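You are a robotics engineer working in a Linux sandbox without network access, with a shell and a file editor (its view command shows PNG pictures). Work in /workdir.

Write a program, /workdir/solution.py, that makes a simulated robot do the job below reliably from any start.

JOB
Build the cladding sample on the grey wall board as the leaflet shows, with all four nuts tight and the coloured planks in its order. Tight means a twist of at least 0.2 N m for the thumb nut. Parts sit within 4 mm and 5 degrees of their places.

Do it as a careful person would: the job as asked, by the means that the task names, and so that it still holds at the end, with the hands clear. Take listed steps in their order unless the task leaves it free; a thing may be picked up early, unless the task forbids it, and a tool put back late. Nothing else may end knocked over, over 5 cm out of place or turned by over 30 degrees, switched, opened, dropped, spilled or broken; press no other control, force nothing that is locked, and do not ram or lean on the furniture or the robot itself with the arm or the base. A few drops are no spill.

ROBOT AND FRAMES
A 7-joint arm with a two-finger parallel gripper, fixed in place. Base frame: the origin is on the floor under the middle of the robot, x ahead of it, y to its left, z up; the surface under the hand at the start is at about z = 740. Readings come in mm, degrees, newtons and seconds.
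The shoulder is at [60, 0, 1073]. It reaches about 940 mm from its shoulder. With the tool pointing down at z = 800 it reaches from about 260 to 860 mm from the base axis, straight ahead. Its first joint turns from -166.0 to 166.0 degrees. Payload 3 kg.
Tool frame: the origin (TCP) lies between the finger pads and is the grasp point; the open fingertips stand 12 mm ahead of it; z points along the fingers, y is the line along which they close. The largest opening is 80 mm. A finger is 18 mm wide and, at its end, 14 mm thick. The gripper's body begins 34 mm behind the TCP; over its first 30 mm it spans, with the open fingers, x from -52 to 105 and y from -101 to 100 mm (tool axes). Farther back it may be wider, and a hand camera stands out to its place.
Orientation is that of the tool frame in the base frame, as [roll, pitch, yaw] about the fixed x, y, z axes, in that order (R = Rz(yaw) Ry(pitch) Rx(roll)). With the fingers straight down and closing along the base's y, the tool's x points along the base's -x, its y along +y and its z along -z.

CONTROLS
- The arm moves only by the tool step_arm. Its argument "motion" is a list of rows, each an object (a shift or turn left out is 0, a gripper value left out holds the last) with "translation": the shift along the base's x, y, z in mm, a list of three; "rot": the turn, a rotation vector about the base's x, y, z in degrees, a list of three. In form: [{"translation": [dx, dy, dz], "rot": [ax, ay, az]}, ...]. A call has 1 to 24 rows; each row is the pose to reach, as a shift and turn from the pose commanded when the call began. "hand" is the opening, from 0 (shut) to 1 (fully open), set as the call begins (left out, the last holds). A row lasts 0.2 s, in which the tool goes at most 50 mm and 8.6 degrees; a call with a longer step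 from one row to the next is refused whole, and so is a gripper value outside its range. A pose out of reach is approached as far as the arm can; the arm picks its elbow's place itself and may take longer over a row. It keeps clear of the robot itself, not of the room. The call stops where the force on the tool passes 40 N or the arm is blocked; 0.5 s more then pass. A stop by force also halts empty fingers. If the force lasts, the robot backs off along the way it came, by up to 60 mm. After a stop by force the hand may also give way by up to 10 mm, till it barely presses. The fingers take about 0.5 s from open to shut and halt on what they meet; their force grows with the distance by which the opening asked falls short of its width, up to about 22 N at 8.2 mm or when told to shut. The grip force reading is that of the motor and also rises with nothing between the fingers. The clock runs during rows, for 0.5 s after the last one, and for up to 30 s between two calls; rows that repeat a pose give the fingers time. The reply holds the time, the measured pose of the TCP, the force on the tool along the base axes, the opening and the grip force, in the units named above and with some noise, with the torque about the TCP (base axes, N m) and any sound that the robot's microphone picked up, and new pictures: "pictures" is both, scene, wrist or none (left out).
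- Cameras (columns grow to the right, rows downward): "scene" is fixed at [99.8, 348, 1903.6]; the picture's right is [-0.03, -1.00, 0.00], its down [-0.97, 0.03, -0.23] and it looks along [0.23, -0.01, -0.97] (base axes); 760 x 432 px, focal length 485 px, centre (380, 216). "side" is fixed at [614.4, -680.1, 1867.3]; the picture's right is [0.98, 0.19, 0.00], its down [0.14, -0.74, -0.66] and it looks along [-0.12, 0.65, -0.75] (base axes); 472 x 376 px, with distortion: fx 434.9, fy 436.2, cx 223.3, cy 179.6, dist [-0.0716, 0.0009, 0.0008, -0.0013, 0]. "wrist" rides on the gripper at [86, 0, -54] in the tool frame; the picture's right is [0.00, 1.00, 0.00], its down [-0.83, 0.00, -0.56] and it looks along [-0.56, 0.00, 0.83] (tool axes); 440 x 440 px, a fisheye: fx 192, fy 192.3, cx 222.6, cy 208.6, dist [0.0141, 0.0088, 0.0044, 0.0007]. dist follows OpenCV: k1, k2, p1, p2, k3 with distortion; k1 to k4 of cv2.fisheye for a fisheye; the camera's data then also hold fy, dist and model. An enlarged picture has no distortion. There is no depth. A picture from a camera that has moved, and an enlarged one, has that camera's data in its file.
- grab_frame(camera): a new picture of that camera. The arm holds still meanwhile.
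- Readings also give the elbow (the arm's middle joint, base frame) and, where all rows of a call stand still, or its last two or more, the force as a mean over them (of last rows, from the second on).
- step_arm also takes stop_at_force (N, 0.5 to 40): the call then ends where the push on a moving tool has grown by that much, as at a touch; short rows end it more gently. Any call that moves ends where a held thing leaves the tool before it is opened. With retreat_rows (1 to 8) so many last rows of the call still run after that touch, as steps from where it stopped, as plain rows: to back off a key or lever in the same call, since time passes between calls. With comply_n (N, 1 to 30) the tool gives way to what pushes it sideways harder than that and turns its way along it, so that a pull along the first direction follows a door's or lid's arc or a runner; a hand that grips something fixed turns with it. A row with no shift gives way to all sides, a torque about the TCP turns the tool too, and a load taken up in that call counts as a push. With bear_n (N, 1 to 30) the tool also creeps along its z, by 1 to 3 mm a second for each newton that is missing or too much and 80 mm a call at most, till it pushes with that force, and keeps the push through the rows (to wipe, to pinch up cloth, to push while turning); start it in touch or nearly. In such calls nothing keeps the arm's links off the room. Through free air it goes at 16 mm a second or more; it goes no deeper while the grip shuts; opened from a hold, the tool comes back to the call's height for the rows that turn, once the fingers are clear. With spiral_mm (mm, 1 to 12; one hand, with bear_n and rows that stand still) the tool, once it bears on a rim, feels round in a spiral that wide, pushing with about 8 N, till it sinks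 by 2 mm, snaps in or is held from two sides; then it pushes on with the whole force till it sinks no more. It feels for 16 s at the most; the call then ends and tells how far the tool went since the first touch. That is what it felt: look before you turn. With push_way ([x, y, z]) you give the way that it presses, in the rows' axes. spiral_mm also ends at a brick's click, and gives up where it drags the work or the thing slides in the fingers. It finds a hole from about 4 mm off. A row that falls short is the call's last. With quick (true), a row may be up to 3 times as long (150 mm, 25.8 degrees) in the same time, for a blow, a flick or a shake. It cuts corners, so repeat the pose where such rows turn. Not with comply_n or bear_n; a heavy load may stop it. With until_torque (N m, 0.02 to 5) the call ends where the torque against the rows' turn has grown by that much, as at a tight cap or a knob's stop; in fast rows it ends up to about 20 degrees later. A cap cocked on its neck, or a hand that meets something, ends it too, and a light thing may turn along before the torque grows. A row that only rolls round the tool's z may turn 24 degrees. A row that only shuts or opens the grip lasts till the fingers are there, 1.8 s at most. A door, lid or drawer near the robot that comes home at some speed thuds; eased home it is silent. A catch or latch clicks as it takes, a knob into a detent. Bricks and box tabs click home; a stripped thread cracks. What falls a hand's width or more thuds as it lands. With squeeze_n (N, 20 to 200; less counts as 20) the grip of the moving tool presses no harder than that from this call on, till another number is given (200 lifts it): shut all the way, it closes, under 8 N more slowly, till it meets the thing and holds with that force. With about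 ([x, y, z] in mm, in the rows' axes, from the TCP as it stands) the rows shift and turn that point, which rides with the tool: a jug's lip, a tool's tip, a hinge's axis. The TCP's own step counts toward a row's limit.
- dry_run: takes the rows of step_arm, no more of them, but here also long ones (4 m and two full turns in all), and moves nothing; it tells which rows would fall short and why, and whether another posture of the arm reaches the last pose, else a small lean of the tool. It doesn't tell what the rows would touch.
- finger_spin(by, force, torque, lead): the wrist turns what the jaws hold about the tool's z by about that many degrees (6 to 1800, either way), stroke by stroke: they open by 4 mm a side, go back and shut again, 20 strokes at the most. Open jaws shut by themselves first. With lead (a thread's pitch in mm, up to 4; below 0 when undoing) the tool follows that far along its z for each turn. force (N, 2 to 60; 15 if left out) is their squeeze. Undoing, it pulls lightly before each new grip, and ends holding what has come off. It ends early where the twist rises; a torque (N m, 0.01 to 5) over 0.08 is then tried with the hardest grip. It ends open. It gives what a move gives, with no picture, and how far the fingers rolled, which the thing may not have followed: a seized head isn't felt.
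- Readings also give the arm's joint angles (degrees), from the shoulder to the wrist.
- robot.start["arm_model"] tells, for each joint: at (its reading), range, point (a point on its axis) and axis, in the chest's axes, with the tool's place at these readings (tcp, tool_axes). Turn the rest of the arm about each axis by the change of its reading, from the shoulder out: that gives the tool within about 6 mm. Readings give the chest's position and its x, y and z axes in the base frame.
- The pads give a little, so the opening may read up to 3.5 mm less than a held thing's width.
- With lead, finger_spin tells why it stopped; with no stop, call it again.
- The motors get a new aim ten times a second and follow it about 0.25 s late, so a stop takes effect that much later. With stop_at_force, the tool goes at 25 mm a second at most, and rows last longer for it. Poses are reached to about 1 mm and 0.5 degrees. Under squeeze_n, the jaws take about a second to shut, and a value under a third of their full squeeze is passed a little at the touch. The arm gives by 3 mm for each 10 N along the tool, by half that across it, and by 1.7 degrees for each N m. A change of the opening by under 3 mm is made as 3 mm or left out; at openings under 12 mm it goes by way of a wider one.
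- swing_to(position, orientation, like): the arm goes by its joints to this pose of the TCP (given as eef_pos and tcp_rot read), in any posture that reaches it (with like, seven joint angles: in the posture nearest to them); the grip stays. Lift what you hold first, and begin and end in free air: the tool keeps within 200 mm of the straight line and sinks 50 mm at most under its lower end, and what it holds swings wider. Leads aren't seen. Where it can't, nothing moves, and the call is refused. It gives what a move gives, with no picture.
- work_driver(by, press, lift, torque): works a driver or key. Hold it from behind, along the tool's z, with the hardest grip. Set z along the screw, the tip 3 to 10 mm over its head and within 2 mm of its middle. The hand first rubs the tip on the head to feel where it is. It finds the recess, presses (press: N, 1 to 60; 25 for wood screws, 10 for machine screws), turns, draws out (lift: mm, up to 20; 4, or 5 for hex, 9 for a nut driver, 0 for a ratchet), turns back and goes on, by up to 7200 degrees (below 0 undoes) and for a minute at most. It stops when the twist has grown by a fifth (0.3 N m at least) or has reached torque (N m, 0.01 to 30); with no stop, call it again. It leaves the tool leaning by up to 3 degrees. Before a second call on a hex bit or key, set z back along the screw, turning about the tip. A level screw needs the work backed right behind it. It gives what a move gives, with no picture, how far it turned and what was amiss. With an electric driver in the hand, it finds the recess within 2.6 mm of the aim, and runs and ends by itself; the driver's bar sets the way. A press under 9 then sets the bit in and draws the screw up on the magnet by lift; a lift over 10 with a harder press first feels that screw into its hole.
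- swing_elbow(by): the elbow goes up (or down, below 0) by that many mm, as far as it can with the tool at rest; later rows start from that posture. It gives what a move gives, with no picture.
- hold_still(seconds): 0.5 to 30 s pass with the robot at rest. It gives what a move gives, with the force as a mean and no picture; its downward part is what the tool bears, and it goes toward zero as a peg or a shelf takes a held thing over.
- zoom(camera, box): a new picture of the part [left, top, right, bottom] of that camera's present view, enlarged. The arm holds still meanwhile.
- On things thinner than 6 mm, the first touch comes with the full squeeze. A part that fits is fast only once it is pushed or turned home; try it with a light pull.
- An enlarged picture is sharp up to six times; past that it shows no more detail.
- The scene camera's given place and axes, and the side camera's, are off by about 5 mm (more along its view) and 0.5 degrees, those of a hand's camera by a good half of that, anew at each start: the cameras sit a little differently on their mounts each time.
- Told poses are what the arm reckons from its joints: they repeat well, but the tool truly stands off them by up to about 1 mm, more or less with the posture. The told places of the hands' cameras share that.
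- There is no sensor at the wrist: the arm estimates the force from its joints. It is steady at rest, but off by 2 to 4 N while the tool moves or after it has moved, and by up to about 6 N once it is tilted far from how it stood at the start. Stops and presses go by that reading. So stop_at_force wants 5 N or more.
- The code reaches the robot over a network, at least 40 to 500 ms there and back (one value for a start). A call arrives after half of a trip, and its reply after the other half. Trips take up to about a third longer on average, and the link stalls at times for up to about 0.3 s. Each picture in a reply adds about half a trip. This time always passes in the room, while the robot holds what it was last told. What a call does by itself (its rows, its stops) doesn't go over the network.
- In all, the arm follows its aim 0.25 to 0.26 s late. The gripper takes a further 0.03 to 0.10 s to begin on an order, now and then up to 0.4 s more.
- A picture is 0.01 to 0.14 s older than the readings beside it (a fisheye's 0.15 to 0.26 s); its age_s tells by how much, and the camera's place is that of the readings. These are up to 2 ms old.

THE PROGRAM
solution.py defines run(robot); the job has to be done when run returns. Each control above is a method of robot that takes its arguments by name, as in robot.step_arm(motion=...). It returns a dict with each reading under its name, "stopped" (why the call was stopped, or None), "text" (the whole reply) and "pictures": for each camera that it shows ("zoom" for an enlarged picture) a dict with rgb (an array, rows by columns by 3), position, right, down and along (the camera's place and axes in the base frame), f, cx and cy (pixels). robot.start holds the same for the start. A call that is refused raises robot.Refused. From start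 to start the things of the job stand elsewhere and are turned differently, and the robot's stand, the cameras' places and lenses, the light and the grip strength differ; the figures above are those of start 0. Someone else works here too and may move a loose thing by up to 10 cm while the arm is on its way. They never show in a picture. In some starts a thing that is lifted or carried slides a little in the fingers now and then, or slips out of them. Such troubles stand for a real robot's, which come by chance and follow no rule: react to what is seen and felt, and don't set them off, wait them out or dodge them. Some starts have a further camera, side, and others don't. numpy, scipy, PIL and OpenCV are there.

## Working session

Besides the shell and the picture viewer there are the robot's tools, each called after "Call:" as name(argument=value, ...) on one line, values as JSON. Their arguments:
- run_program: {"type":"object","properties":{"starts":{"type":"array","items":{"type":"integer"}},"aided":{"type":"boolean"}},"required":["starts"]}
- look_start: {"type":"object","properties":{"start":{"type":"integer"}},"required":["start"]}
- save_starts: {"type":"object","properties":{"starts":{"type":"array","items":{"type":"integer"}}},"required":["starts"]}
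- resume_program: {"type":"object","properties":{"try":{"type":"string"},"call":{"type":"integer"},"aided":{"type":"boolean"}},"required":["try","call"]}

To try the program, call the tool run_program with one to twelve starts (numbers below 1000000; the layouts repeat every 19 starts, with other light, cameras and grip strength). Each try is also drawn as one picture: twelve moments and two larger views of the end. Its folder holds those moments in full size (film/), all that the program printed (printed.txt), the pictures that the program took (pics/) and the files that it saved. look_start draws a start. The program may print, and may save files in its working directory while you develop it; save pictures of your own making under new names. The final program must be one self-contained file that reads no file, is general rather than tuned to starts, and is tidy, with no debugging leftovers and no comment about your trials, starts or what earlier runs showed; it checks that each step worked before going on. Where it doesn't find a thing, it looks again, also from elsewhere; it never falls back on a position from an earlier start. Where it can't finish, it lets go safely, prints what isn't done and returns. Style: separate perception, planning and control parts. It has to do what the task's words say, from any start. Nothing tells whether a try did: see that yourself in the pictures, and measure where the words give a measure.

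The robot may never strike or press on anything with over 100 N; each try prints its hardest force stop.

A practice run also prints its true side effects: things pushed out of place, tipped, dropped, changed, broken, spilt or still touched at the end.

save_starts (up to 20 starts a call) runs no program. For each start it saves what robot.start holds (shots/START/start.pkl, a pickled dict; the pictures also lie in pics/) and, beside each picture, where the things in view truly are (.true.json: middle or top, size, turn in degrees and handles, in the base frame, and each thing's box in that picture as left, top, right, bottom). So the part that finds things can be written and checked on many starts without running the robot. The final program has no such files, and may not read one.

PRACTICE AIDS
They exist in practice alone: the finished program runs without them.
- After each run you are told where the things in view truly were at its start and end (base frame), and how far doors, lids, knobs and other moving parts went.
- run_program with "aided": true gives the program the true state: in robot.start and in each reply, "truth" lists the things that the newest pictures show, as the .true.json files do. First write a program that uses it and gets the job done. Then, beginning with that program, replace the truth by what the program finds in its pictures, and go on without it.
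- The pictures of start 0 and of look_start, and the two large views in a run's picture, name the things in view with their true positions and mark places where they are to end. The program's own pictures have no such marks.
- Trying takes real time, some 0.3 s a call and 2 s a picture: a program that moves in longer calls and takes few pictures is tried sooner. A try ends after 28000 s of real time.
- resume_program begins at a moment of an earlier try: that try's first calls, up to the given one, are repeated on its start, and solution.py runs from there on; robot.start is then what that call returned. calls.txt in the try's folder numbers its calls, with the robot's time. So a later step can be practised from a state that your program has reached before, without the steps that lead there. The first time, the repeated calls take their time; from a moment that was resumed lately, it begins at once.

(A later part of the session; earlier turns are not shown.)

```bash
cd /workdir && cat src/60_handling.py src/70_job.py
```

```text
# ======================================================================================
# Control: taking parts, seating them, and screwing nuts down
# ======================================================================================

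HOVER = 70.0
TOUCH, GENTLE_TOUCH = 10.0, 7.0


class Handler:
    """Carries out planned moves, checking each stage of them."""

    def __init__(self, scout):
        self.scout, self.arm, self.bench = scout, scout.arm, scout.bench

    def hover_over(self, grip):
        hand = Hand(grip.width + 2 * grip.play)
        ready = shift(*grip.standoff) @ grip.tool
        self.scout.go(clear_above(ready, hand, self.bench.obstacles(), HOVER - 25.0), hand.opening)

    def rise(self, least=HOVER):
        """Goes straight up until there is room all round."""
        arm = self.arm
        least = min(least, HIGHEST - arm.aim[2, 3])
        target = clear_above(arm.aim, arm.hand, self.bench.obstacles(), least)
        caught = arm.feel(raised(arm.aim, min(least, 12.0)), 2 * TOUCH)
        if caught and arm.held:
            part = arm.held_at(arm.pose)
            self.let_go()
            raise Mislaid(f'the {part.kind.name} cannot be lifted', part)
        if caught or arm.travel([target], 20.0):
            raise Setback('the hand is caught')

    def grasp(self, part, grip):
        """Closes the fingers on a part that the hand hovers over."""
        arm, kind = self.arm, part.kind
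        ready, width = shift(*grip.standoff) @ grip.tool, grip.width - kind.give
        self._come_down(ready, 0.0)
        if not arm.feel(grip.tool, TOUCH) or distance(arm.pose, grip.tool) < 2.5:
            arm.set_opening(width if kind.give else 0.0)
            if max(width - 4.5, 0.3 * width) < arm.width < width + 3.0 and arm.squeeze > LEAST_SQUEEZE:
                self.bench.loose.remove(part)
                arm.held = Part(kind, grip.held)
                return
            arm.set_opening(grip.width + 2 * grip.play)
        arm.feel(ready, 2 * TOUCH)
        if part.stands:
            raise Setback(f'the fingers did not get hold of the {kind.name}')
        self.bench.forget(part)
        raise Mislaid(f'the fingers did not get hold of the fallen {kind.name}', part)

    def take(self, move):
        self.grasp(move.part, move.grip)
        self.rise(25.0)

    def drag(self, drag):
        arm, tool = self.arm, drag.grip.tool
        self._come_down(tool, 15.0)
        if not arm.feel(raised(tool, -8.0), GENTLE_TOUCH, 2.0) or distance(arm.pose, tool) > 5.0:
            raise Setback(f'the fingers did not find the top of the {drag.part.kind.name}')
        start = arm.pose
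        arm.follow([arm.aim] * 4 + between(arm.aim, shift(*drag.slide) @ arm.aim, 8.0),
                   bear_n=9.0, push_way=[0.0, 0.0, -1.0])
        drag.part.pose = shift(*(arm.pose - start)[:2, 3]) @ drag.part.pose
        self.rise()
        self.scout.inspect(drag.part)

    def set_down(self, target):
        """Puts the held part on the table, or as near to that as the hand can come."""
        arm, kind = self.arm, self.arm.held.kind
        self._carry_over(target, 25.0)
        view = arm.look(transform(arm.pose @ arm.held.pose, kind.shape.corners))
        fit = locate_in_hand(view, arm.held, arm.width)
        if fit.support > LEAST_SUPPORT:
            arm.held.pose = fit.pose
        tool = target @ inverse(arm.held.pose)
        if strain([tool])[0] < 1.0 and Hand(arm.width).gap([tool], self.bench.obstacles()) > 1.0:
            arm.travel([raised(tool, 20.0)], 10.0)
        lowest = min(transform(arm.aim @ arm.held.pose, kind.shape.skin)[:, 2].min(),
                     Hand(arm.width + 9.0).lowest(arm.aim) + 1.0)
        arm.feel(raised(arm.aim, TABLE_Z - lowest - 2.0), GENTLE_TOUCH, 3.0)
        part = arm.held_at(arm.pose)
        part.pose = plainest(kind, part.pose)
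        self.let_go()
        if abs(arm.aim[2, 1]) > 0.05 or not part.stands:
            arm.feel(arm.aim @ shift(z=-30.0), 2 * TOUCH)
            raise Mislaid(f'the {kind.name} was left to settle', part)
        self.bench.loose.append(part)
        self.rise()
        if not self.scout.inspect(part):
            raise Mislaid(f'the {kind.name} does not stand where it was put', part)

    def put_aside(self):
        """Sets the held part down on the nearest free spot."""
        arm = self.arm
        self.rise(25.0)
        part, grip = arm.held_at(arm.aim), Grip(arm.aim, arm.held.pose, arm.width, 4.5, 0.0)
        move = plan_laying(self.bench, part, [grip], self.bench.obstacles())
        if move is None:
            raise Unfinished(f'there is no room to set the {part.kind.name} down')
        self.set_down(move.target)

    def let_go(self):
        arm = self.arm
        width = arm.width + 1.0 + arm.held.kind.give
        play = room_for(arm.pose, width, self.bench.obstacles(), 4.5)[0]
        arm.set_opening(width + 2 * play)

    def seat(self, seat):
        """Lowers the held part onto its seat, which is given in the board's frame."""
        arm, kind = self.arm, self.arm.held.kind
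        for searching in (False, False, True, False, True, True):
            self._carry_over(self.bench.board @ seat, kind.entry + 20.0)
            goal = self._sight(seat)
            self._come_down(goal, kind.entry + 4.0)
            arm.feel(raised(goal, -2.0), GENTLE_TOUCH, 2.0)
            if searching and arm.pose[2, 3] > goal[2, 3] + 2.5:
                arm.search_hole()
            if arm.pose[2, 3] < goal[2, 3] + 2.5:
                return
            arm.travel([raised(goal, kind.entry + 8.0)], 8.0)
        raise Setback(f'the {kind.name} does not go onto its seat')

    def check_seated(self, part, seat):
        """Checks from above that the fitted part lies on its seat."""
        fit, = self.scout.measure_on_board([part], (3.0, 3.0, 1.0, part.kind is not RAILS, 1.0, 3.0))
        if fit.support < LEAST_SUPPORT or not lies_on(Part(part.kind, fit.pose), seat):
            raise Setback(f'the {part.kind.name} does not lie on its seat')
        part.pose = flat(*fit.pose[:2, 3], seat[2, 3], bearing(fit.pose[:3, 0]))

    def square_up(self, bracket, seat):
        """A bracket has some play on its seat, and more at its pin than the rail allows for.
        Pinches the pin to its place until it is there."""
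        arm, bench = self.arm, self.bench
        for _ in range(5):
            fit, = self.scout.measure_on_board([bracket], (1.0, 1.0, 0.0, 0.0, 0.0, 2.0))
            bracket.pose = fit.pose
            if abs(transform(inverse(seat) @ bracket.pose, BRACKET_PIN)[0]) < 0.45:
                return
            tool = pin_pinch(bench.board @ seat, arm.aim)
            arm.set_opening(16.0)
            self._come_down(tool, 12.0)
            arm.feel(tool, GENTLE_TOUCH, 3.0)
            arm.settle(tool)
            arm.set_opening(0.0)
            arm.set_opening(16.0)
            self.rise(55.0)

    def _carry_over(self, target, height):
        arm = self.arm
        tool = target @ inverse(arm.held.pose)
        self.scout.go(clear_above(tool, arm.hand, self.bench.obstacles(), height))

    def _sight(self, seat):
        """The tool's pose that puts the held part on the seat, from one view of them both."""
        arm, held = self.arm, self.arm.held
        view = self.scout.look_at_seat(held.kind, seat)
        fit = locate_in_hand(view, held, arm.width)
        if fit.support < LEAST_SUPPORT:
            raise Setback(f'the {held.kind.name} cannot be made out between the fingers')
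        held.pose = fit.pose
        board = self.scout.sight_board(view, [(view.tool @ held.pose, held.kind.shape.hull)])
        goal = board @ seat @ inverse(held.pose)
        if strain([goal])[0] > 1.0 or Hand(arm.width).gap(way_down(goal), self.bench.obstacles()) < 0.0:
            raise Setback(f'the {held.kind.name} has slid too far between the fingers')
        return goal

    def _come_down(self, tool, height):
        """Comes to so high over the tool pose from straight above, and trims the aim there."""
        arm = self.arm
        above = raised(tool, arm.aim[2, 3] - tool[2, 3])
        poses = between(arm.aim, above, 5.0) + between(above, raised(tool, height), 5.0)
        if arm.follow(poses, stop_at_force=TOUCH) and arm.feel(poses[-1], TOUCH):
            raise Setback('the hand struck something on its way down')
        arm.trim()


class NutDriver:
    """Screws a nut down its stud with the fingers, stroke by stroke."""

    GRIP_HEIGHT = 22.0
    TIGHT = 0.26

    def __init__(self, scout, stud):
        self.scout, self.arm, self.bench = scout, scout.arm, scout.bench
        self.nut = Part(NUTS, stud.copy())
        self.axis = (self.bench.board @ stud)[:3, 3]
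        lowest = transform(self.bench.board, (*stud[:2, 3], NUT_SEAT_Z + self.GRIP_HEIGHT))
        yaws = plan_strokes(lowest, self.bench.obstacles())
        if yaws is None or yaws[0] - yaws[1] < 40.0:
            raise Setback('there is no room to turn the nut')
        self.first, self.last = yaws

    def starting_seat(self):
        """The nut's pose on top of the stud with the hand at the start of a stroke."""
        held = tool_pose(self.axis, self.first) @ self.arm.held.pose
        return inverse(self.bench.board) @ flat(*self.axis, bearing(held[:3, 0]))

    def starting_grip(self, nut):
        """The grip, at the start of a stroke, on a nut that is on the stud already."""
        tool = tool_pose(nut.pose[:3, 3] + self.GRIP_HEIGHT * UP, self.first)
        return Grip(tool, inverse(tool) @ nut.pose, NUT_OPENING - 5.0, 2.5, 0.0)

    def start(self):
        """Turns the held nut onto the thread while bearing on it, unless it is well on already."""
        arm = self.arm
        middle = arm.held_at(arm.aim).pose[:3, 3]
        if middle[2] > self.axis[2] - 4.0:
            turns = np.linspace(0.0, self.last - self.first, int((self.first - self.last) / TURN_PER_ROW) + 2)
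            arm.follow([about(middle, turn('z', angle)) @ arm.aim for angle in turns], bear_n=6.0)
        self.nut.pose[2, 3] += min(0.0, middle[2] - self.axis[2])
        self.axis = arm.held_at(arm.pose).pose[:3, 3]
        arm.set_opening(NUT_OPENING)

    def run_down(self):
        """Spins the nut until it is nearly on the bracket."""
        per_stroke = STUD_PITCH * (self.first - self.last) / 360.0
        stalls = 0
        while stalls < 3:
            before = self.nut.pose[2, 3]
            left = self._measure() - NUT_SEAT_Z
            if left < 0.6 + per_stroke:
                return
            stalls += self.nut.pose[2, 3] > before - 0.3
            for _ in range(min(6, int((left - 0.6) / per_stroke))):
                self._swing(self.first, NUT_OPENING)
                self.axis[2] -= per_stroke
                self._swing(self.last, 0.0)
            self.arm.set_opening(NUT_OPENING)
        raise Setback('the nut does not run down its stud')

    def tighten(self):
        """Turns slowly until the nut has twice stood firm against a twist beyond the one asked."""
        arm, firm = self.arm, 0
        for _ in range(int(1500.0 / (self.first - self.last)) + 4):
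            self._swing(self.first, NUT_OPENING)
            arm.set_opening(0.0)
            stopped = arm.move(tool_pose(self._grip_point(), self.last), until_torque=self.TIGHT + 0.06 * firm)
            arm.set_opening(NUT_OPENING)
            firm += bool(stopped)
            if firm == 2:
                return
        if not firm:
            raise Setback('the nut does not get tight')

    def _grip_point(self):
        return self.axis + self.GRIP_HEIGHT * UP

    def _swing(self, yaw, opening):
        """Gives the fingers time to open or shut, then turns the hand quickly to the yaw."""
        arm = self.arm
        now = wrap(tool_yaw(arm.aim), (self.first + self.last) / 2)
        yaws = np.linspace(now, yaw, int(abs(yaw - now) / 20.0) + 2)[1:]
        poses = [arm.aim] * 2 + [tool_pose(self._grip_point(), angle) for angle in yaws]
        if arm.follow(poses + poses[-1:], opening, quick=True):
            arm.set_opening(NUT_OPENING)
            raise Setback('the hand was stopped while turning the nut')

    def _measure(self):
        """The nut's height over the board."""
        fit, = self.scout.measure_on_board([self.nut], (0.3, 0.3, 4.0, 0.0, 0.0, 0.0))
        if fit.support < LEAST_SUPPORT:
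            raise Setback('the nut is not on its stud')
        self.nut.pose[2, 3] = fit.pose[2, 3]
        self.axis[2] = (self.bench.board @ self.nut.pose)[2, 3]
        return fit.pose[2, 3]


# ======================================================================================
# The job
# ======================================================================================

TRIES_PER_PART = 20


class Job:
    """Takes the leaflet's steps in their order."""

    def __init__(self, robot):
        self.arm = Arm(robot)
        self.scout = Scout(self.arm)
        self.order = self.handler = self.bench = None

    def do(self):
        for tries_left in (2, 1, 0):
            try:
                self.order = self.scout.open_up()
                break
            except (Setback, Unfinished):
                if not tries_left:
                    raise
        self.bench, self.handler = self.scout.bench, Handler(self.scout)
        self.build()

    @property
    def steps(self):
        return [PADS, BRACKETS, NUTS, SLABS, RAILS, *(self.order or PLANKS)]

    def build(self):
        for _ in range(3):
            for kind in self.steps:
                while self.bench.unfitted(kind):
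                    self._fit_one(kind)
            try:
                self._check_planks()
                self.scout.withdraw()
                return
            except Setback as setback:
                self._recover(setback)
        raise Unfinished('the last look at the planks was not satisfactory')

    def give_up(self, reason):
        """Lets go safely, takes the hand away, and tells what is not done."""
        if self.handler:
                if self.arm.held:
                    self.handler.put_aside()
                if self.arm.held:
                    self.arm.feel(raised(self.arm.aim, TABLE_Z - self.arm.aim[2, 3]), GENTLE_TOUCH)
                    self.handler.let_go()
                self.handler.rise()
                self.scout.withdraw()
        counts = [(self.bench.unfitted(kind) if self.bench else kind.count, kind) for kind in self.steps]
        left = ', '.join(f'{count} x {kind.name}' for count, kind in counts if count)
        print(f'The job is not done: {reason}. Not fitted: {left or "nothing"}.')

    def _fit_one(self, kind):
        wanted = self.bench.unfitted(kind)
        for _ in range(TRIES_PER_PART):
            try:
                self._advance(kind)
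            except Setback as setback:
                self._recover(setback)
            if self.bench.unfitted(kind) < wanted:
                return
        raise Unfinished(f'a {kind.name} could not be fitted')

    def _plan(self, kind):
        bench, scout = self.bench, self.scout
        if not bench.of_kind(kind):
            scout.search(kinds=[kind])
        if not bench.of_kind(kind):
            scout.hunt(kind)
        move = plan_move(bench, kind, open_seats(bench, kind, self.order), self.arm.aim)
        if move is None:
            raise Unfinished(f'a {kind.name} lies where the hand cannot get at it')
        return move

    def _approach(self, kind):
        """The next move, planned from a close look at its part, with the hand over that part."""
        move, looked_twice = self._plan(kind), False
        for _ in range(6):
            self.handler.hover_over(move.grip)
            part, former = self.scout.inspect(move.part), move.grip.tool
            move = self._plan(kind)
            if move.part is part:
                alike = distance(move.grip.tool, former) < 20.0 and angle_between(move.grip.tool, former) < 10.0
                if alike or looked_twice:
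                    self.handler.hover_over(move.grip)
                    return move
                looked_twice = True
        raise Setback(f'no {kind.name} was found where it was expected')

    def _advance(self, kind):
        if self.arm.is_contorted:
            self.scout.withdraw()
        move = self._approach(kind)
        if isinstance(move, Drag):
            self.handler.drag(move)
        elif move.seat is None:
            self.handler.take(move)
            self.handler.set_down(move.target)
        elif kind is NUTS:
            self._screw_on(move)
        else:
            self._put_on(move)

    @contextlib.contextmanager
    def _on_trial(self, part):
        """After a setback in here, this part on the board has to be looked for afresh."""
        try:
            yield
        except Setback:
            self.bench.mislay(part)
            raise

    def _put_on(self, move):
        bench, handler = self.bench, self.handler
        seat = inverse(bench.board) @ move.target
        part = Part(move.part.kind, seat)
        there_already = lies_on(move.part, move.target)
        if there_already:
            bench.loose.remove(move.part)
        else:
            handler.take(move)
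            handler.seat(seat)
            handler.let_go()
        bench.fitted.append(part)
        with self._on_trial(part):
            handler.rise(0.0 if there_already else HOVER)
            handler.check_seated(part, seat)
            if part.kind is BRACKETS:
                handler.square_up(part, seat)

    def _screw_on(self, move):
        bench, handler, driver = self.bench, self.handler, NutDriver(self.scout, move.seat)
        if lies_on(move.part, bench.board @ move.seat):
            grip = driver.starting_grip(move.part)
            handler.hover_over(grip)
            handler.grasp(move.part, grip)
        else:
            handler.take(move)
            handler.seat(driver.starting_seat())
        driver.start()
        with self._on_trial(driver.nut):
            driver.run_down()
            driver.tighten()
        nut = Part(NUTS, moved_to(move.seat, (*move.seat[:2, 3], NUT_SEAT_Z)))
        bench.fitted.append(nut)
        handler.rise()
        bracket = min((part for part in bench.fitted if part.kind is BRACKETS),
                      key=lambda part: distance(part.pose, nut.pose))
        fit, _ = self.scout.measure_on_board([bracket, nut], (1.0, 1.0, 0.5, 0.0, 0.0, 2.0))
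        if fit.support > LEAST_SUPPORT:
            bracket.pose = flat(*fit.pose[:2, 3], bracket.pose[2, 3], bearing(fit.pose[:3, 0]))

    def _check_planks(self):
        """Looks once more at each plank, as fitting a later one may have disturbed it."""
        bench = self.bench
        for part in [part for part in bench.fitted if part.kind in PLANKS]:
            above = transform(bench.board, part.middle) + 100.0 * UP
            self.scout.go_near(tool_pose(above, bearing(above - SHOULDER) + twist_of(self.arm.aim)))
            with self._on_trial(part):
                self.handler.check_seated(part, all_seats(bench, part.kind, self.order)[0])

    def _recover(self, setback):
        """Frees the hand, and finds the board and all that was mislaid."""
        bench, scout = self.bench, self.scout
        for _ in range(6):
            if isinstance(setback, Mislaid):
                bench.mislaid.append(setback.part)
            try:
                if self.arm.held:
                    self.handler.put_aside()
                self.handler.rise()
                if not bench.mislaid:
                    bench.take_in(self.arm.look())
                if self.arm.is_contorted:
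                    scout.withdraw()
                scout.relocate_board()
                while bench.mislaid:
                    if bench.mislaid[0].kind in bench.missing():
                        scout.hunt(bench.mislaid[0].kind)
                    bench.vanished.append(bench.mislaid.pop(0))
                return
            except Setback as other:
                setback = other
        raise Unfinished(str(setback))


def run(robot):
    job = Job(robot)
    try:
        job.do()
    except Exception as reason:
        job.give_up(reason)
```

```bash
cd /workdir && cat src/20_views.py src/25_finding.py
```

```text
# ======================================================================================
# Perception: pictures, and fitting a shape's edges to them
# ======================================================================================

EDGE_BINS = 8


def edge_bins(normals):
    return np.round(bearing(normals) / 180.0 * EDGE_BINS).astype(int) % EDGE_BINS


def told_camera(picture):
    """The camera's pose as the robot tells it."""
    axes = np.column_stack([picture['right'], picture['down'], picture['along']])
    left, _, right = np.linalg.svd(axes)
    pose = shift(*picture['position'])
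    pose[:3, :3] = left @ right
    return pose


class Lens:
    """Maps points in a camera's frame to pixels."""

    def __init__(self, picture):
        self.focal = np.array([picture['f'], picture.get('fy', picture['f'])], float)
        self.centre = np.array([picture['cx'], picture['cy']], float) - 0.5
        self.dist = picture.get('dist')
        self.fisheye = picture.get('model') == 'fisheye'
        self.size = np.array(picture['rgb'].shape[1::-1])

    def pixels(self, points):
        side, depth = points[..., :2], points[..., 2:]
        if self.fisheye:
            radius = np.maximum(np.linalg.norm(side, axis=-1, keepdims=True), 1e-9)
            angle = np.arctan2(radius, depth)
            side = side / radius * angle * np.polyval([*self.dist[::-1], 1.0], angle ** 2)
        else:
            side = side / np.maximum(depth, 1e-3)
            if self.dist is not None:
                square = np.minimum((side ** 2).sum(-1, keepdims=True), 2.0)
                side = side * (1.0 + self.dist[0] * square + self.dist[1] * square ** 2)
        return self.centre + self.focal * side

    def rays(self, pixels):
        """Directions in the camera's frame for pixels of a fisheye."""
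        side = (pixels - self.centre) / self.focal
        angle = bent = np.minimum(np.linalg.norm(side, axis=-1, keepdims=True), 1.25)
        for _ in range(4):
            angle = bent / np.polyval([*self.dist[::-1], 1.0], angle ** 2)
        return np.concatenate([unit(side) * np.sin(angle), np.cos(angle)], axis=-1)

    def covers(self, pixels, border=0.0):
        inside = ((pixels >= border) & (pixels <= self.size - 1 - border)).all(-1)
        if self.fisheye:
            inside &= np.linalg.norm(pixels - self.centre, axis=-1) < 0.48 * self.size[0] - border
        return inside


class View:
    """A picture with its camera's pose. Screens are (pose, blocks) that hide what is behind."""

    def __init__(self, picture, camera, screens=(), tool=None):
        self.rgb = np.asarray(picture['rgb'])
        self.lens = Lens(picture)
        self.camera = camera
        self.screens = list(screens)
        self.tool = tool
        self._responses = {}

    @property
    def eye(self):
        return self.camera[:3, 3]

    def without_screens(self):
        view = copy.copy(self)
        view.screens = []
        return view

    def project(self, points):
        return self.lens.pixels((points - self.eye) @ self.camera[:3, :3])

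    def scale(self, point):
        """Pixels per mm at this point, across the line of sight."""
        across = unit(np.cross(point - self.eye, self.camera[:3, 1]))
        return float(np.linalg.norm(self.project(point + across) - self.project(point)))

    def sees(self, points, screens=(), border=3.0):
        seen = self.lens.covers(self.project(points), border)
        for pose, blocks in [*self.screens, *screens]:
            back = inverse(pose)
            seen[seen] = ~blocks_hide(blocks, transform(back, points[seen]),
                                      transform(back, self.eye), grow=0.3)
        return seen

    def normals(self, points, tangents):
        """Pixels of the edge points, and the edges' normals there."""
        pixels = self.project(points)
        along = unit(self.project(points + 0.05 * tangents) - pixels)
        return pixels, along[:, ::-1] * (-1.0, 1.0)

    @cached_property
    def levels(self):
        return cv2.GaussianBlur(self.rgb.astype(np.float32), (0, 0), 0.7)

    def sample(self, image, pixels):
        pixels = pixels.astype(np.float32)
        return cv2.remap(image, pixels[..., 0], pixels[..., 1], cv2.INTER_LINEAR,
                         borderMode=cv2.BORDER_REPLICATE)

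    def at(self, image, points):
        """The image's values at the pixels nearest to the points; zero outside the picture."""
        pixels = np.round(self.project(points)).astype(int)
        inside = ((pixels >= 0) & (pixels < self.lens.size)).all(-1)
        pixels[~inside] = 0
        return image[..., pixels[..., 1], pixels[..., 0]] * inside

    def response(self, reach):
        """For each edge direction, how clearly such an edge lies within reach pixels."""
        if reach not in self._responses:
            smooth = 90.0 * np.log(cv2.GaussianBlur(self.levels, (0, 0), 0.8) + 25.0)
            gx = cv2.Sobel(smooth, cv2.CV_32F, 1, 0) / 8
            gy = cv2.Sobel(smooth, cv2.CV_32F, 0, 1) / 8
            plain, skew = (gx * gx - gy * gy).sum(2), 2 * (gx * gy).sum(2)
            size = np.hypot(plain, skew) + 1e-6
            strength = size / (size + 9.0)
            kernel = cv2.getStructuringElement(cv2.MORPH_ELLIPSE, (2 * reach + 1,) * 2)
            maps = []
            for angle in np.arange(EDGE_BINS) * 2 * np.pi / EDGE_BINS:
                aligned = np.maximum((plain * np.cos(angle) + skew * np.sin(angle)) / size, 0)
                spread = cv2.dilate((strength * aligned ** 3).astype(np.float32), kernel)
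                maps.append(cv2.GaussianBlur(spread, (0, 0), 0.4 + 0.5 * reach))
            self._responses[reach] = np.stack(maps)
        return self._responses[reach]

    def find_edges(self, pixels, normals, reach):
        """For each pixel, the offset along its normal to the best edge, and a weight."""
        steps = np.arange(-reach - 1.0, reach + 1.01, 0.5)
        line = pixels[:, None] + normals[:, None] * steps[:, None]
        along = normals[:, None, ::-1] * (1.0, -1.0)
        profile = sum(self.sample(self.levels, line + k * along) for k in (-1.5, 0, 1.5)) / 3
        slope = np.linalg.norm(profile[:, 2:] - profile[:, :-2], axis=2)
        slope *= 90.0 / (profile.mean((1, 2))[:, None] + 25.0)
        before, here, after = slope[:, :-2], slope[:, 1:-1], slope[:, 2:]
        steps = steps[2:-2]
        merit = np.where((here >= before) & (here >= after), here, 0.0)
        merit = merit * np.exp(-(steps / reach) ** 2)
        best = np.arange(len(pixels)), merit.argmax(1)
        bend = np.minimum(before[best] - 2 * here[best] + after[best], -1e-6)
        offset = steps[best[1]] + 0.25 * np.clip((before[best] - after[best]) / bend, -2, 2)
        return offset, np.clip((here[best] - 2.0) / 8.0, 0.0, 1.0) * (merit[best] > 0)


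Fit = namedtuple('Fit', 'pose support count')
ON_TABLE = (20.0, 20.0, 0.0, 0.0, 0.0, 20.0)


def visible_edges(view, shape, pose, screens=(), most=None):
    """The shape's edge points and tangents (in its own frame) that the view can show."""
    points, tangents = shape.outline(transform(inverse(pose), view.eye))
    seen = view.sees(transform(pose, points), screens)
    points, tangents = points[seen], tangents[seen]
    if most and len(points) > most:
        chosen = np.linspace(0, len(points) - 1, most).astype(int)
        points, tangents = points[chosen], tangents[chosen]
    return points, tangents


def best_shift(view, shape, poses, shifts, step, screens=()):
    """Tries each pose with each shift (a grid of that step); gives the best score and pose."""
    best = (0.0, poses[0])
    width, height = view.lens.size
    for pose in poses:
        points, tangents = visible_edges(view, shape, pose, screens, most=220)
        if len(points) < 12:
            continue
        points = transform(pose, points)
        bins = edge_bins(view.normals(points, tangents @ pose[:3, :3].T)[1])
        response = view.response(int(np.clip(0.6 * step * view.scale(points.mean(0)), 1, 8)))
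        pixels = np.round(view.project(points + shifts[:, None])).astype(int)
        scores = response[bins, np.clip(pixels[..., 1], 0, height - 1),
                          np.clip(pixels[..., 0], 0, width - 1)].mean(1)
        if scores.max() > best[0]:
            best = (float(scores.max()), shift(*shifts[scores.argmax()]) @ pose)
    return best


def grid(span, step, first=(1, 0, 0), second=(0, 1, 0)):
    """Shifts on a square grid spanned by two directions."""
    values = np.arange(-int(span / step), int(span / step) + 1) * step
    return np.array([a * np.asarray(first) + b * np.asarray(second)
                     for a in values for b in values], float)


def edge_targets(view, shape, pose, reach, screens=()):
    """Pairs the shape's edge points with the edges found near them in the picture."""
    points, tangents = visible_edges(view, shape, pose, screens, most=900)
    if not len(points):
        return points, np.zeros((0, 2)), np.zeros((0, 2)), np.zeros(0)
    pixels, normals = view.normals(transform(pose, points), tangents @ pose[:3, :3].T)
    offsets, weights = view.find_edges(pixels, normals, reach)
    return points, pixels + normals * offsets[:, None], normals, weights


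def fit_pose(views, shape, pose, freedom=ON_TABLE, frame=None, screens=(), slack=1.5):
    """Refines a pose that is right to within slack mm. The freedom gives, for the three shifts
    and turns along the frame's axes (the base's if left out), how far each may plausibly go."""
    pivot = moved_to(np.eye(4) if frame is None else frame, transform(pose, shape.middle))
    free = np.flatnonzero(freedom)
    spread = np.array(freedom, float)[free]

    def posed(values):
        full = np.zeros(6)
        full[free] = values
        return pivot @ nudge(full) @ inverse(pivot) @ pose

    def misses(values, targets):
        placed = posed(values)
        return [((view.project(transform(placed, points)) - pixels) * normals).sum(1)
                for view, (points, pixels, normals, _) in zip(views, targets)]

    def residuals(values, targets):
        weighted = [miss * target[3] for miss, target in zip(misses(values, targets), targets)]
        return np.concatenate(weighted + [values / spread])

    values = np.zeros(len(free))
    widest = np.clip(slack * max(view.scale(pivot[:3, 3]) for view in views), 2.5, 12.0)
    for reach in np.geomspace(widest, 2.5, 4):
        targets = [edge_targets(view, shape, posed(values), reach, screens) for view in views]
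        values = least_squares(residuals, values, args=(targets,), loss='cauchy',
                               f_scale=reach / 4, max_nfev=12).x
    near = np.abs(np.concatenate(misses(values, targets))) < 1.5
    weights = np.concatenate([target[3] for target in targets])
    support = float(np.mean(near & (weights > 0.15))) if len(near) else 0.0
    return Fit(posed(values), support, len(near))


def calibrate_camera(views, board):
    """From views of the board with the hand turned different ways: the correction to the hand
    camera's pose (in its own frame), and the board's pose. The views are corrected too."""
    cameras = [view.camera for view in views]
    spread = np.array([4.0, 4.0, 4.0, 0.6, 0.6, 0.6, 20.0, 20.0, 5.0])

    def apply(values):
        for view, camera in zip(views, cameras):
            view.camera = camera @ nudge(values[:6])
        return board @ flat(values[6], values[7], 0.0, values[8])

    def residuals(values, targets):
        placed = apply(values)
        return np.concatenate([
            ((view.project(transform(placed, points)) - pixels) * normals).sum(1) * weights
            for view, (points, pixels, normals, weights) in zip(views, targets)] + [values / spread])

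    values = np.zeros(9)
    for reach in (None, 5.0, 3.0, 2.5):
        placed = apply(values)
        if reach is None:
            guesses = [fit_pose([view], BOARD, locate_near(view, BOARD, placed, 12.0, 2.0)).pose
                       for view in views]
        else:
            guesses = [placed] * len(views)
        targets = [edge_targets(view, BOARD, guess, reach or 2.5)
                   for view, guess in zip(views, guesses)]
        values = least_squares(residuals, values, args=(targets,), loss='cauchy',
                               f_scale=(reach or 8.0) / 4, max_nfev=30).x
    return nudge(values[:6]), apply(values)


def locate_fingers(view, opening):
    """Where the fingers truly are, as a pose in the frame of the tool as it is told."""
    marks, bare = FingerMarks(opening), view.without_screens()
    shifts = grid(3.6, 0.3, view.tool[:3, 1], view.camera[:3, 1])
    guess = best_shift(bare, marks, [view.tool], shifts, 0.3)[1]
    fit = fit_pose([bare], marks, guess, (2, 2, 1, 0, 0, 1), view.tool, slack=1.0)
    return Fit(inverse(view.tool) @ fit.pose, fit.support, fit.count)


def locate_near(view, shape, pose, span, swing, screens=()):
    """The best match for a shape lying within span mm and swing degrees of the pose."""
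    step = max(1.0, span / 8)
    middle = transform(pose, shape.middle)
    count = int(np.ceil(np.radians(swing) * shape.radius / (1.5 * step)))
    poses = [about(middle, turn('z', yaw)) @ pose for yaw in np.linspace(-swing, swing, 2 * count + 1)]
    return best_shift(view, shape, poses, grid(span, step), step, screens)[1]


def locate_in_hand(view, held, opening):
    """Where the held part sits in the tool frame, after it may have slid or swung between the
    fingers."""
    shape, tool = shape_in_grip(held, opening), view.tool
    swings = np.linspace(-30.0, 30.0, 2 * int(shape.radius / 7.0) + 1)
    poses = [tool @ about(5.0 * UP, turn('y', swing)) @ held.pose for swing in swings]
    slid = best_shift(view, shape, poses, grid(14.0, 2.0, tool[:3, 0], tool[:3, 2]), 2.0)[1]
    fits = [fit_pose([view], shape, guess, (3.0, 0.5, 3.0, 0.0, 5.0, 0.5), tool, slack=2.0)
            for guess in (tool @ held.pose, slid)]
    fit = fits[fits[1].support > fits[0].support + 0.03]
    return fit._replace(pose=inverse(tool) @ fit.pose)


# ======================================================================================
# Perception: colours, and finding things on the table
# ======================================================================================

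# Log ratios of red and of blue to green, against the grey of the hand.
TINTS = {'table': (0.20, -0.14), 'grey': (0.0, 0.0), 'blue': (-0.50, 0.52),
         'green': (-0.34, -0.18), 'red': (0.78, -0.15), 'yellow': (0.15, -0.56)}
LEAST_MATCH = 0.5
PALM_PATCH = grid(10.0, 2.0, (0, 3, 0), (0, 0, 0.5)) + (30.0, 0.0, -52.0)


def tint_and_light(levels):
    logs = np.log(levels + 8.0)
    return logs[..., [0, 2]] - logs[..., 1:2], logs.mean(-1)


def soft_step(values):
    return 0.5 + 0.5 * np.tanh(values)


class Overhead:
    """A whole wrist picture, sorted by paint and laid out on a grid as if seen from straight
    above. A layer of it shows rightly what lies at that layer's height over the table."""

    def __init__(self, view, screens=(), cell=2.0, centre=None, radius=None):
        self.view, self.screens, self.cell = view, list(screens), cell
        self.centre = view.eye if centre is None else centre
        self.radius = radius or 1.35 * (view.eye[2] - TABLE_Z)
        steps = np.arange(-self.radius - 130.0, self.radius + 131.0, cell)
        x, y = np.meshgrid(self.centre[0] + steps, self.centre[1] + steps, indexing='ij')
        self.points = np.dstack([x, y, np.full_like(x, TABLE_Z)])
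        self.paints = self._sort_paints()
        self._pixels, self._layers = {}, {}

    def _open_pixels(self):
        """Where the picture shows the table's plane, not hidden by any screen."""
        view = self.view
        pixels = np.dstack(np.meshgrid(*(np.arange(1.5, size, 4.0) for size in view.lens.size)))
        rays = view.lens.rays(pixels).reshape(-1, 3) @ view.camera[:3, :3].T
        ends = view.eye + rays * (TABLE_Z - view.eye[2]) / np.minimum(rays[:, 2:], -0.05)
        seen = (view.sees(ends, self.screens) & (rays[:, 2] < -0.3)).reshape(pixels.shape[:2])
        seen &= view.lens.covers(pixels, 4.0)
        return cv2.resize(seen.astype(np.float32), view.rgb.shape[1::-1]) > 0.9

    def _sort_paints(self):
        view, seen = self.view, self._open_pixels()
        tint, light = tint_and_light(view.levels)
        tint -= np.median(view.sample(tint, view.project(transform(view.tool, PALM_PATCH))[None])[0], 0)
        misses = np.stack([np.linalg.norm(tint - wanted, axis=2) for wanted in TINTS.values()])
        tablelike = seen & (misses[0] < 0.1)
        if tablelike.any():
            misses[0] = np.linalg.norm(tint - np.median(tint[tablelike], axis=0), axis=2)
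        shares = np.exp(-(misses - misses.min(0)) / 0.04)
        paints = dict(zip(TINTS, shares / shares.sum(0)))
        paints['sure table'] = seen & (misses[0] < 0.08)
        light -= np.median(light[paints['sure table'] if paints['sure table'].any() else seen])
        bright = soft_step((light - 0.58) / 0.12)
        paints.update(white=paints['grey'] * bright, black=paints['grey'] * (1.0 - bright), seen=1.0,
                      brass=np.maximum(paints['yellow'], soft_step((light - 0.9) / 0.12)))
        return {name: (share * seen).astype(np.float32) for name, share in paints.items()}

    def layer(self, paint, height=0.0):
        height = 4.0 * round(height / 4.0)
        if height not in self._pixels:
            self._pixels[height] = self.view.project(self.points + height * UP)
        if (paint, height) not in self._layers:
            self._layers[paint, height] = self.view.sample(self.paints[paint], self._pixels[height])
        return self._layers[paint, height]

    def share(self, paint, points):
        """How much of these points shows the paint."""
        return float(self.view.sample(self.paints[paint], self.view.project(points)[None]).mean())

    def is_near(self, points):
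        return np.linalg.norm((points - self.centre)[..., :2], axis=-1) < self.radius

    def matches(self, paint, stencil, table, stride, yaws):
        """Places on the table where the stencil may fit the paint, with score and yaw for each."""
        on_table = table.holds(self.points)
        levels, level_of = np.unique(4.0 * np.round(stencil.inside[:, 2] / 4.0), return_inverse=True)
        layers = [self.layer(paint, level) for level in levels]
        shown = (ndimage.uniform_filter(layers[0], 7) > 0.3) & on_table & self.is_near(self.points)
        places = stride * np.argwhere(shown[::stride, ::stride])
        stack = np.stack(layers + [np.minimum(self.layer(paint), layers[-1])]) * on_table
        points = np.vstack([stencil.inside, stencil.around])
        border = int(np.linalg.norm(points, axis=1).max() / self.cell) + 2
        stack = np.pad(stack, ((0, 0), (border, border), (border, border)))
        strides = np.array([stack.shape[2], 1])
        starts = (places + border) @ strides
        planes = np.r_[level_of, np.full(len(stencil.around), len(levels))] * stack[0].size
        weights = np.r_[np.full(len(stencil.inside), 1.0 / len(stencil.inside)),
                        np.full(len(stencil.around), -1.0 / len(stencil.around))].astype(np.float32)
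        offsets = [np.round(transform(turn('z', yaw), points)[:, :2] / self.cell).astype(int)
                   @ strides + planes for yaw in yaws]
        scores = np.array([stack.take(starts[:, None] + offset) @ weights for offset in offsets])
        return self.points[tuple(places.T)], scores.max(0), yaws[scores.argmax(0)]


Stencil = namedtuple('Stencil', 'rest inside around')


def make_stencil(shape, rest, most=110):
    """Points on the upper and lower faces of a shape resting on the table, and points around it."""
    rest = shift(*-transform(rest, shape.middle)[:2], -transform(rest, shape.corners)[:, 2].min()) @ rest
    cells = grid(shape.radius + 12.0, 2.0)
    heights = np.arange(1.0, transform(rest, shape.corners)[:, 2].max(), 2.0)
    filled = np.array([shape.fills(transform(inverse(rest), cells + z * UP)) for z in heights])
    covered = filled.any(0).reshape(int(np.sqrt(len(cells))), -1)
    depth = (ndimage.distance_transform_edt(covered) - ndimage.distance_transform_edt(~covered)).ravel()
    faces = heights[filled.argmax(0)], heights[::-1][filled[::-1].argmax(0)]
    inside = np.vstack([(cells + face[:, None] * UP)[depth > 1.5] for face in faces])
    shuffle = np.random.default_rng(0).permutation
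    return Stencil(rest, shuffle(inside)[:most], shuffle(cells[np.abs(depth + 3.5) < 1.0])[:most])


@functools.cache
def upright_stencil(kind):
    return make_stencil(kind.shape, np.eye(4))


def refine(view, kind, pose, span, screens=()):
    """The edge fit of a part near the pose, tried either way round if its ends differ."""
    middle = transform(pose, kind.shape.middle)
    swing = 0.0 if kind is NUTS else min(8.0, np.degrees(span / kind.shape.radius))
    poses = [pose] + [about(middle, turn('z', 180.0)) @ pose] * (kind.turns == 1)
    fits = [fit_pose([view], kind.shape, locate_near(view, kind.shape, guess, span, swing, screens),
                     screens=screens) for guess in poses]
    return max(fits, key=lambda fit: fit.support)


def candidates(overhead, table, kind, stencil):
    """Parts of this kind that both the colours and the edges of the picture speak for."""
    view, stride = overhead.view, 4 if kind is WALL_BOARD else 2
    span = {1: 360.0, 2: 180.0}.get(kind.turns, 0.1)
    yaws = np.arange(0.0, span, np.degrees(3.0 * stride / kind.shape.radius))
    points, scores, yaws = overhead.matches(kind.paint, stencil, table, stride, yaws)
    for _ in range(kind.count + 3):
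        if not len(scores) or scores.max() < 0.55:
            return
        index = scores.argmax()
        pose = flat(*points[index], yaws[index])
        fit = refine(view, kind, pose @ stencil.rest, 3.0 * stride, overhead.screens)
        match = float(scores[index] * fit.support)
        if match > LEAST_MATCH and overhead.share('seen', transform(pose, stencil.inside)) > 0.8:
            yield Part(kind, fit.pose, match, view.scale(points[index]))
        offsets = transform(inverse(flat(*points[index], yaws[index])), points)
        scores[(np.abs(offsets) < np.abs(stencil.around).max(0) + 6.0).all(1)] = 0.0


def find_parts(overhead, table, kinds):
    """The parts that the picture shows standing on the table; of overlapping ones the best."""
    found = []
    options = [part for kind in kinds for part in candidates(overhead, table, kind, upright_stencil(kind))]
    for part in sorted(options, key=lambda part: -part.match):
        if not any(part.overlaps(other) for other in found):
            found.append(part)
    return found


def find_leaflet(overhead, table):
    """The pose of the leaflet, which stands on the table and faces the robot."""
    across = np.linspace(-208.0, 208.0, 27)
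    sheet = transform(LEAFLET_LEAN, [(x, y, 0.0) for x in across for y in (5.0, 14.0, 60.0, 120.0)])
    around = np.array([(x, -8.0, 0.0) for x in across] + [(side * 222.0, y, 0.0) for side in (-1, 1)
                                                          for y in np.arange(0.0, 30.0, 4.0)])
    yaws = bearing(table.pose[:3, 0]) + np.arange(-45.0, 45.0, 1.5)
    points, scores, yaws = overhead.matches('white', Stencil(None, sheet, around), table, 2, yaws)
    if not len(scores) or scores.max() < 0.4:
        return None
    pose = flat(*points[scores.argmax()], yaws[scores.argmax()]) @ LEAFLET_LEAN
    return fit_pose([overhead.view], LEAFLET, pose, screens=overhead.screens).pose


def align_leaflet(view, leaflet):
    """The leaflet's pose, shifted so that its drawing from above lies where the picture has it."""
    light = tint_and_light(view.levels)[1]
    rim = np.array([(x, y, 0.0) for x in (-1, -0.3, 0.3, 1) for y in (-1, -0.3, 0.3, 1)
                    if 1 in (abs(x), abs(y))])
    slips = grid(24.0, 1.0)
    paper, board = (view.sample(light, view.project(transform(
        leaflet, slips[:, None] + DRAWING_MIDDLE + rim * (DRAWING_HALF + step)))) for step in (2.0, -3.0))
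    return leaflet @ shift(*slips[np.argmax(paper.mean(1) - board.mean(1) - board.std(1))])


def read_order(view, leaflet):
    """The planks from left to right as the leaflet's drawing from above shows them, or None."""
    patch = grid(3.0, 1.5, (1, 0, 0), (0, 4, 0)) + DRAWING_MIDDLE
    stripes = np.array([patch + (x * DRAWING_HALF[0] / 150.0, 0.0, 0.0) for x in PLANK_PLACES])
    tints, lights = tint_and_light(view.sample(view.levels, view.project(transform(leaflet, stripes))))
    redness, lights = tints[..., 0].mean(1), lights.mean(1)
    green, *plain, red = np.argsort(redness)
    black, white = sorted(plain, key=lambda place: lights[place])
    if min(np.diff(np.sort(redness))[[0, 2]]) < 0.12 or lights[white] < lights[black] + 0.6:
        return None
    places = {'white': white, 'green': green, 'red': red, 'black': black}
    return sorted(PLANKS, key=lambda kind: places[kind.paint])


@dataclass
class Table:
    """The table top: its frame has y pointing away from the robot. The walls are given by the
    directions, in that frame, of the edges at which they stand."""

    pose: np.ndarray
    half: np.ndarray
    walls: tuple = ((-1, 0), (1, 0), (0, 1))

    def holds(self, points, margin=0.0):
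        return (np.abs(transform(inverse(self.pose), points)[..., :2]) < self.half - margin).all(-1)

    def spot(self, x, y, z=0.0):
        """A point over the table, with x and y from -1 to 1 between its edges."""
        return transform(self.pose, (x * self.half[0], y * self.half[1], z))


def find_table(views, footprints=()):
    """The rectangle that the table's colour fills in these whole wrist pictures, together with
    the footprints (tables themselves) of large things that are known to stand on it."""
    overheads = [Overhead(view, cell=5.0, centre=SHOULDER, radius=1200.0) for view in views]
    votes = sum(overhead.layer('sure table') for overhead in overheads)
    looks = sum(overhead.layer('seen') for overhead in overheads)
    region = ndimage.binary_opening(ndimage.uniform_filter(votes - 0.55 * looks, 3) > 0.05,
                                    iterations=2)
    for footprint in footprints:
        region |= footprint.holds(overheads[0].points)
    labels, count = ndimage.label(ndimage.binary_dilation(region, iterations=8))
    if not count:
        return None
    region &= labels == 1 + np.argmax(ndimage.sum(region, labels, range(1, count + 1)))
    centre, size, yaw = cv2.minAreaRect(overheads[0].points[region][:, :2].astype(np.float32))
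    quarters = round(wrap(bearing(np.array(centre) - SHOULDER[:2]) - 90.0 - yaw) / 90.0)
    return Table(flat(*centre, TABLE_Z, yaw + 90.0 * quarters), np.roll(size, quarters) / 2 + 3.0)


def is_open_side(views, table, side):
    """Whether the pictures show the room beyond this end of the table, rather than a plain wall."""
    beyond = np.array([table.spot(side, y, z) for y in np.linspace(-0.9, 0.7, 40)
                       for z in (30.0, 60.0, 90.0)])
    view = min(views, key=lambda view: np.linalg.norm(view.eye - beyond.mean(0)))
    beyond = beyond[view.sees(beyond, border=8.0)]
    if len(beyond) < 60:
        return False
    lights = view.sample(tint_and_light(view.levels)[1], view.project(beyond)[None])
    return np.ptp(np.percentile(lights, (5, 95))) > 0.6
```

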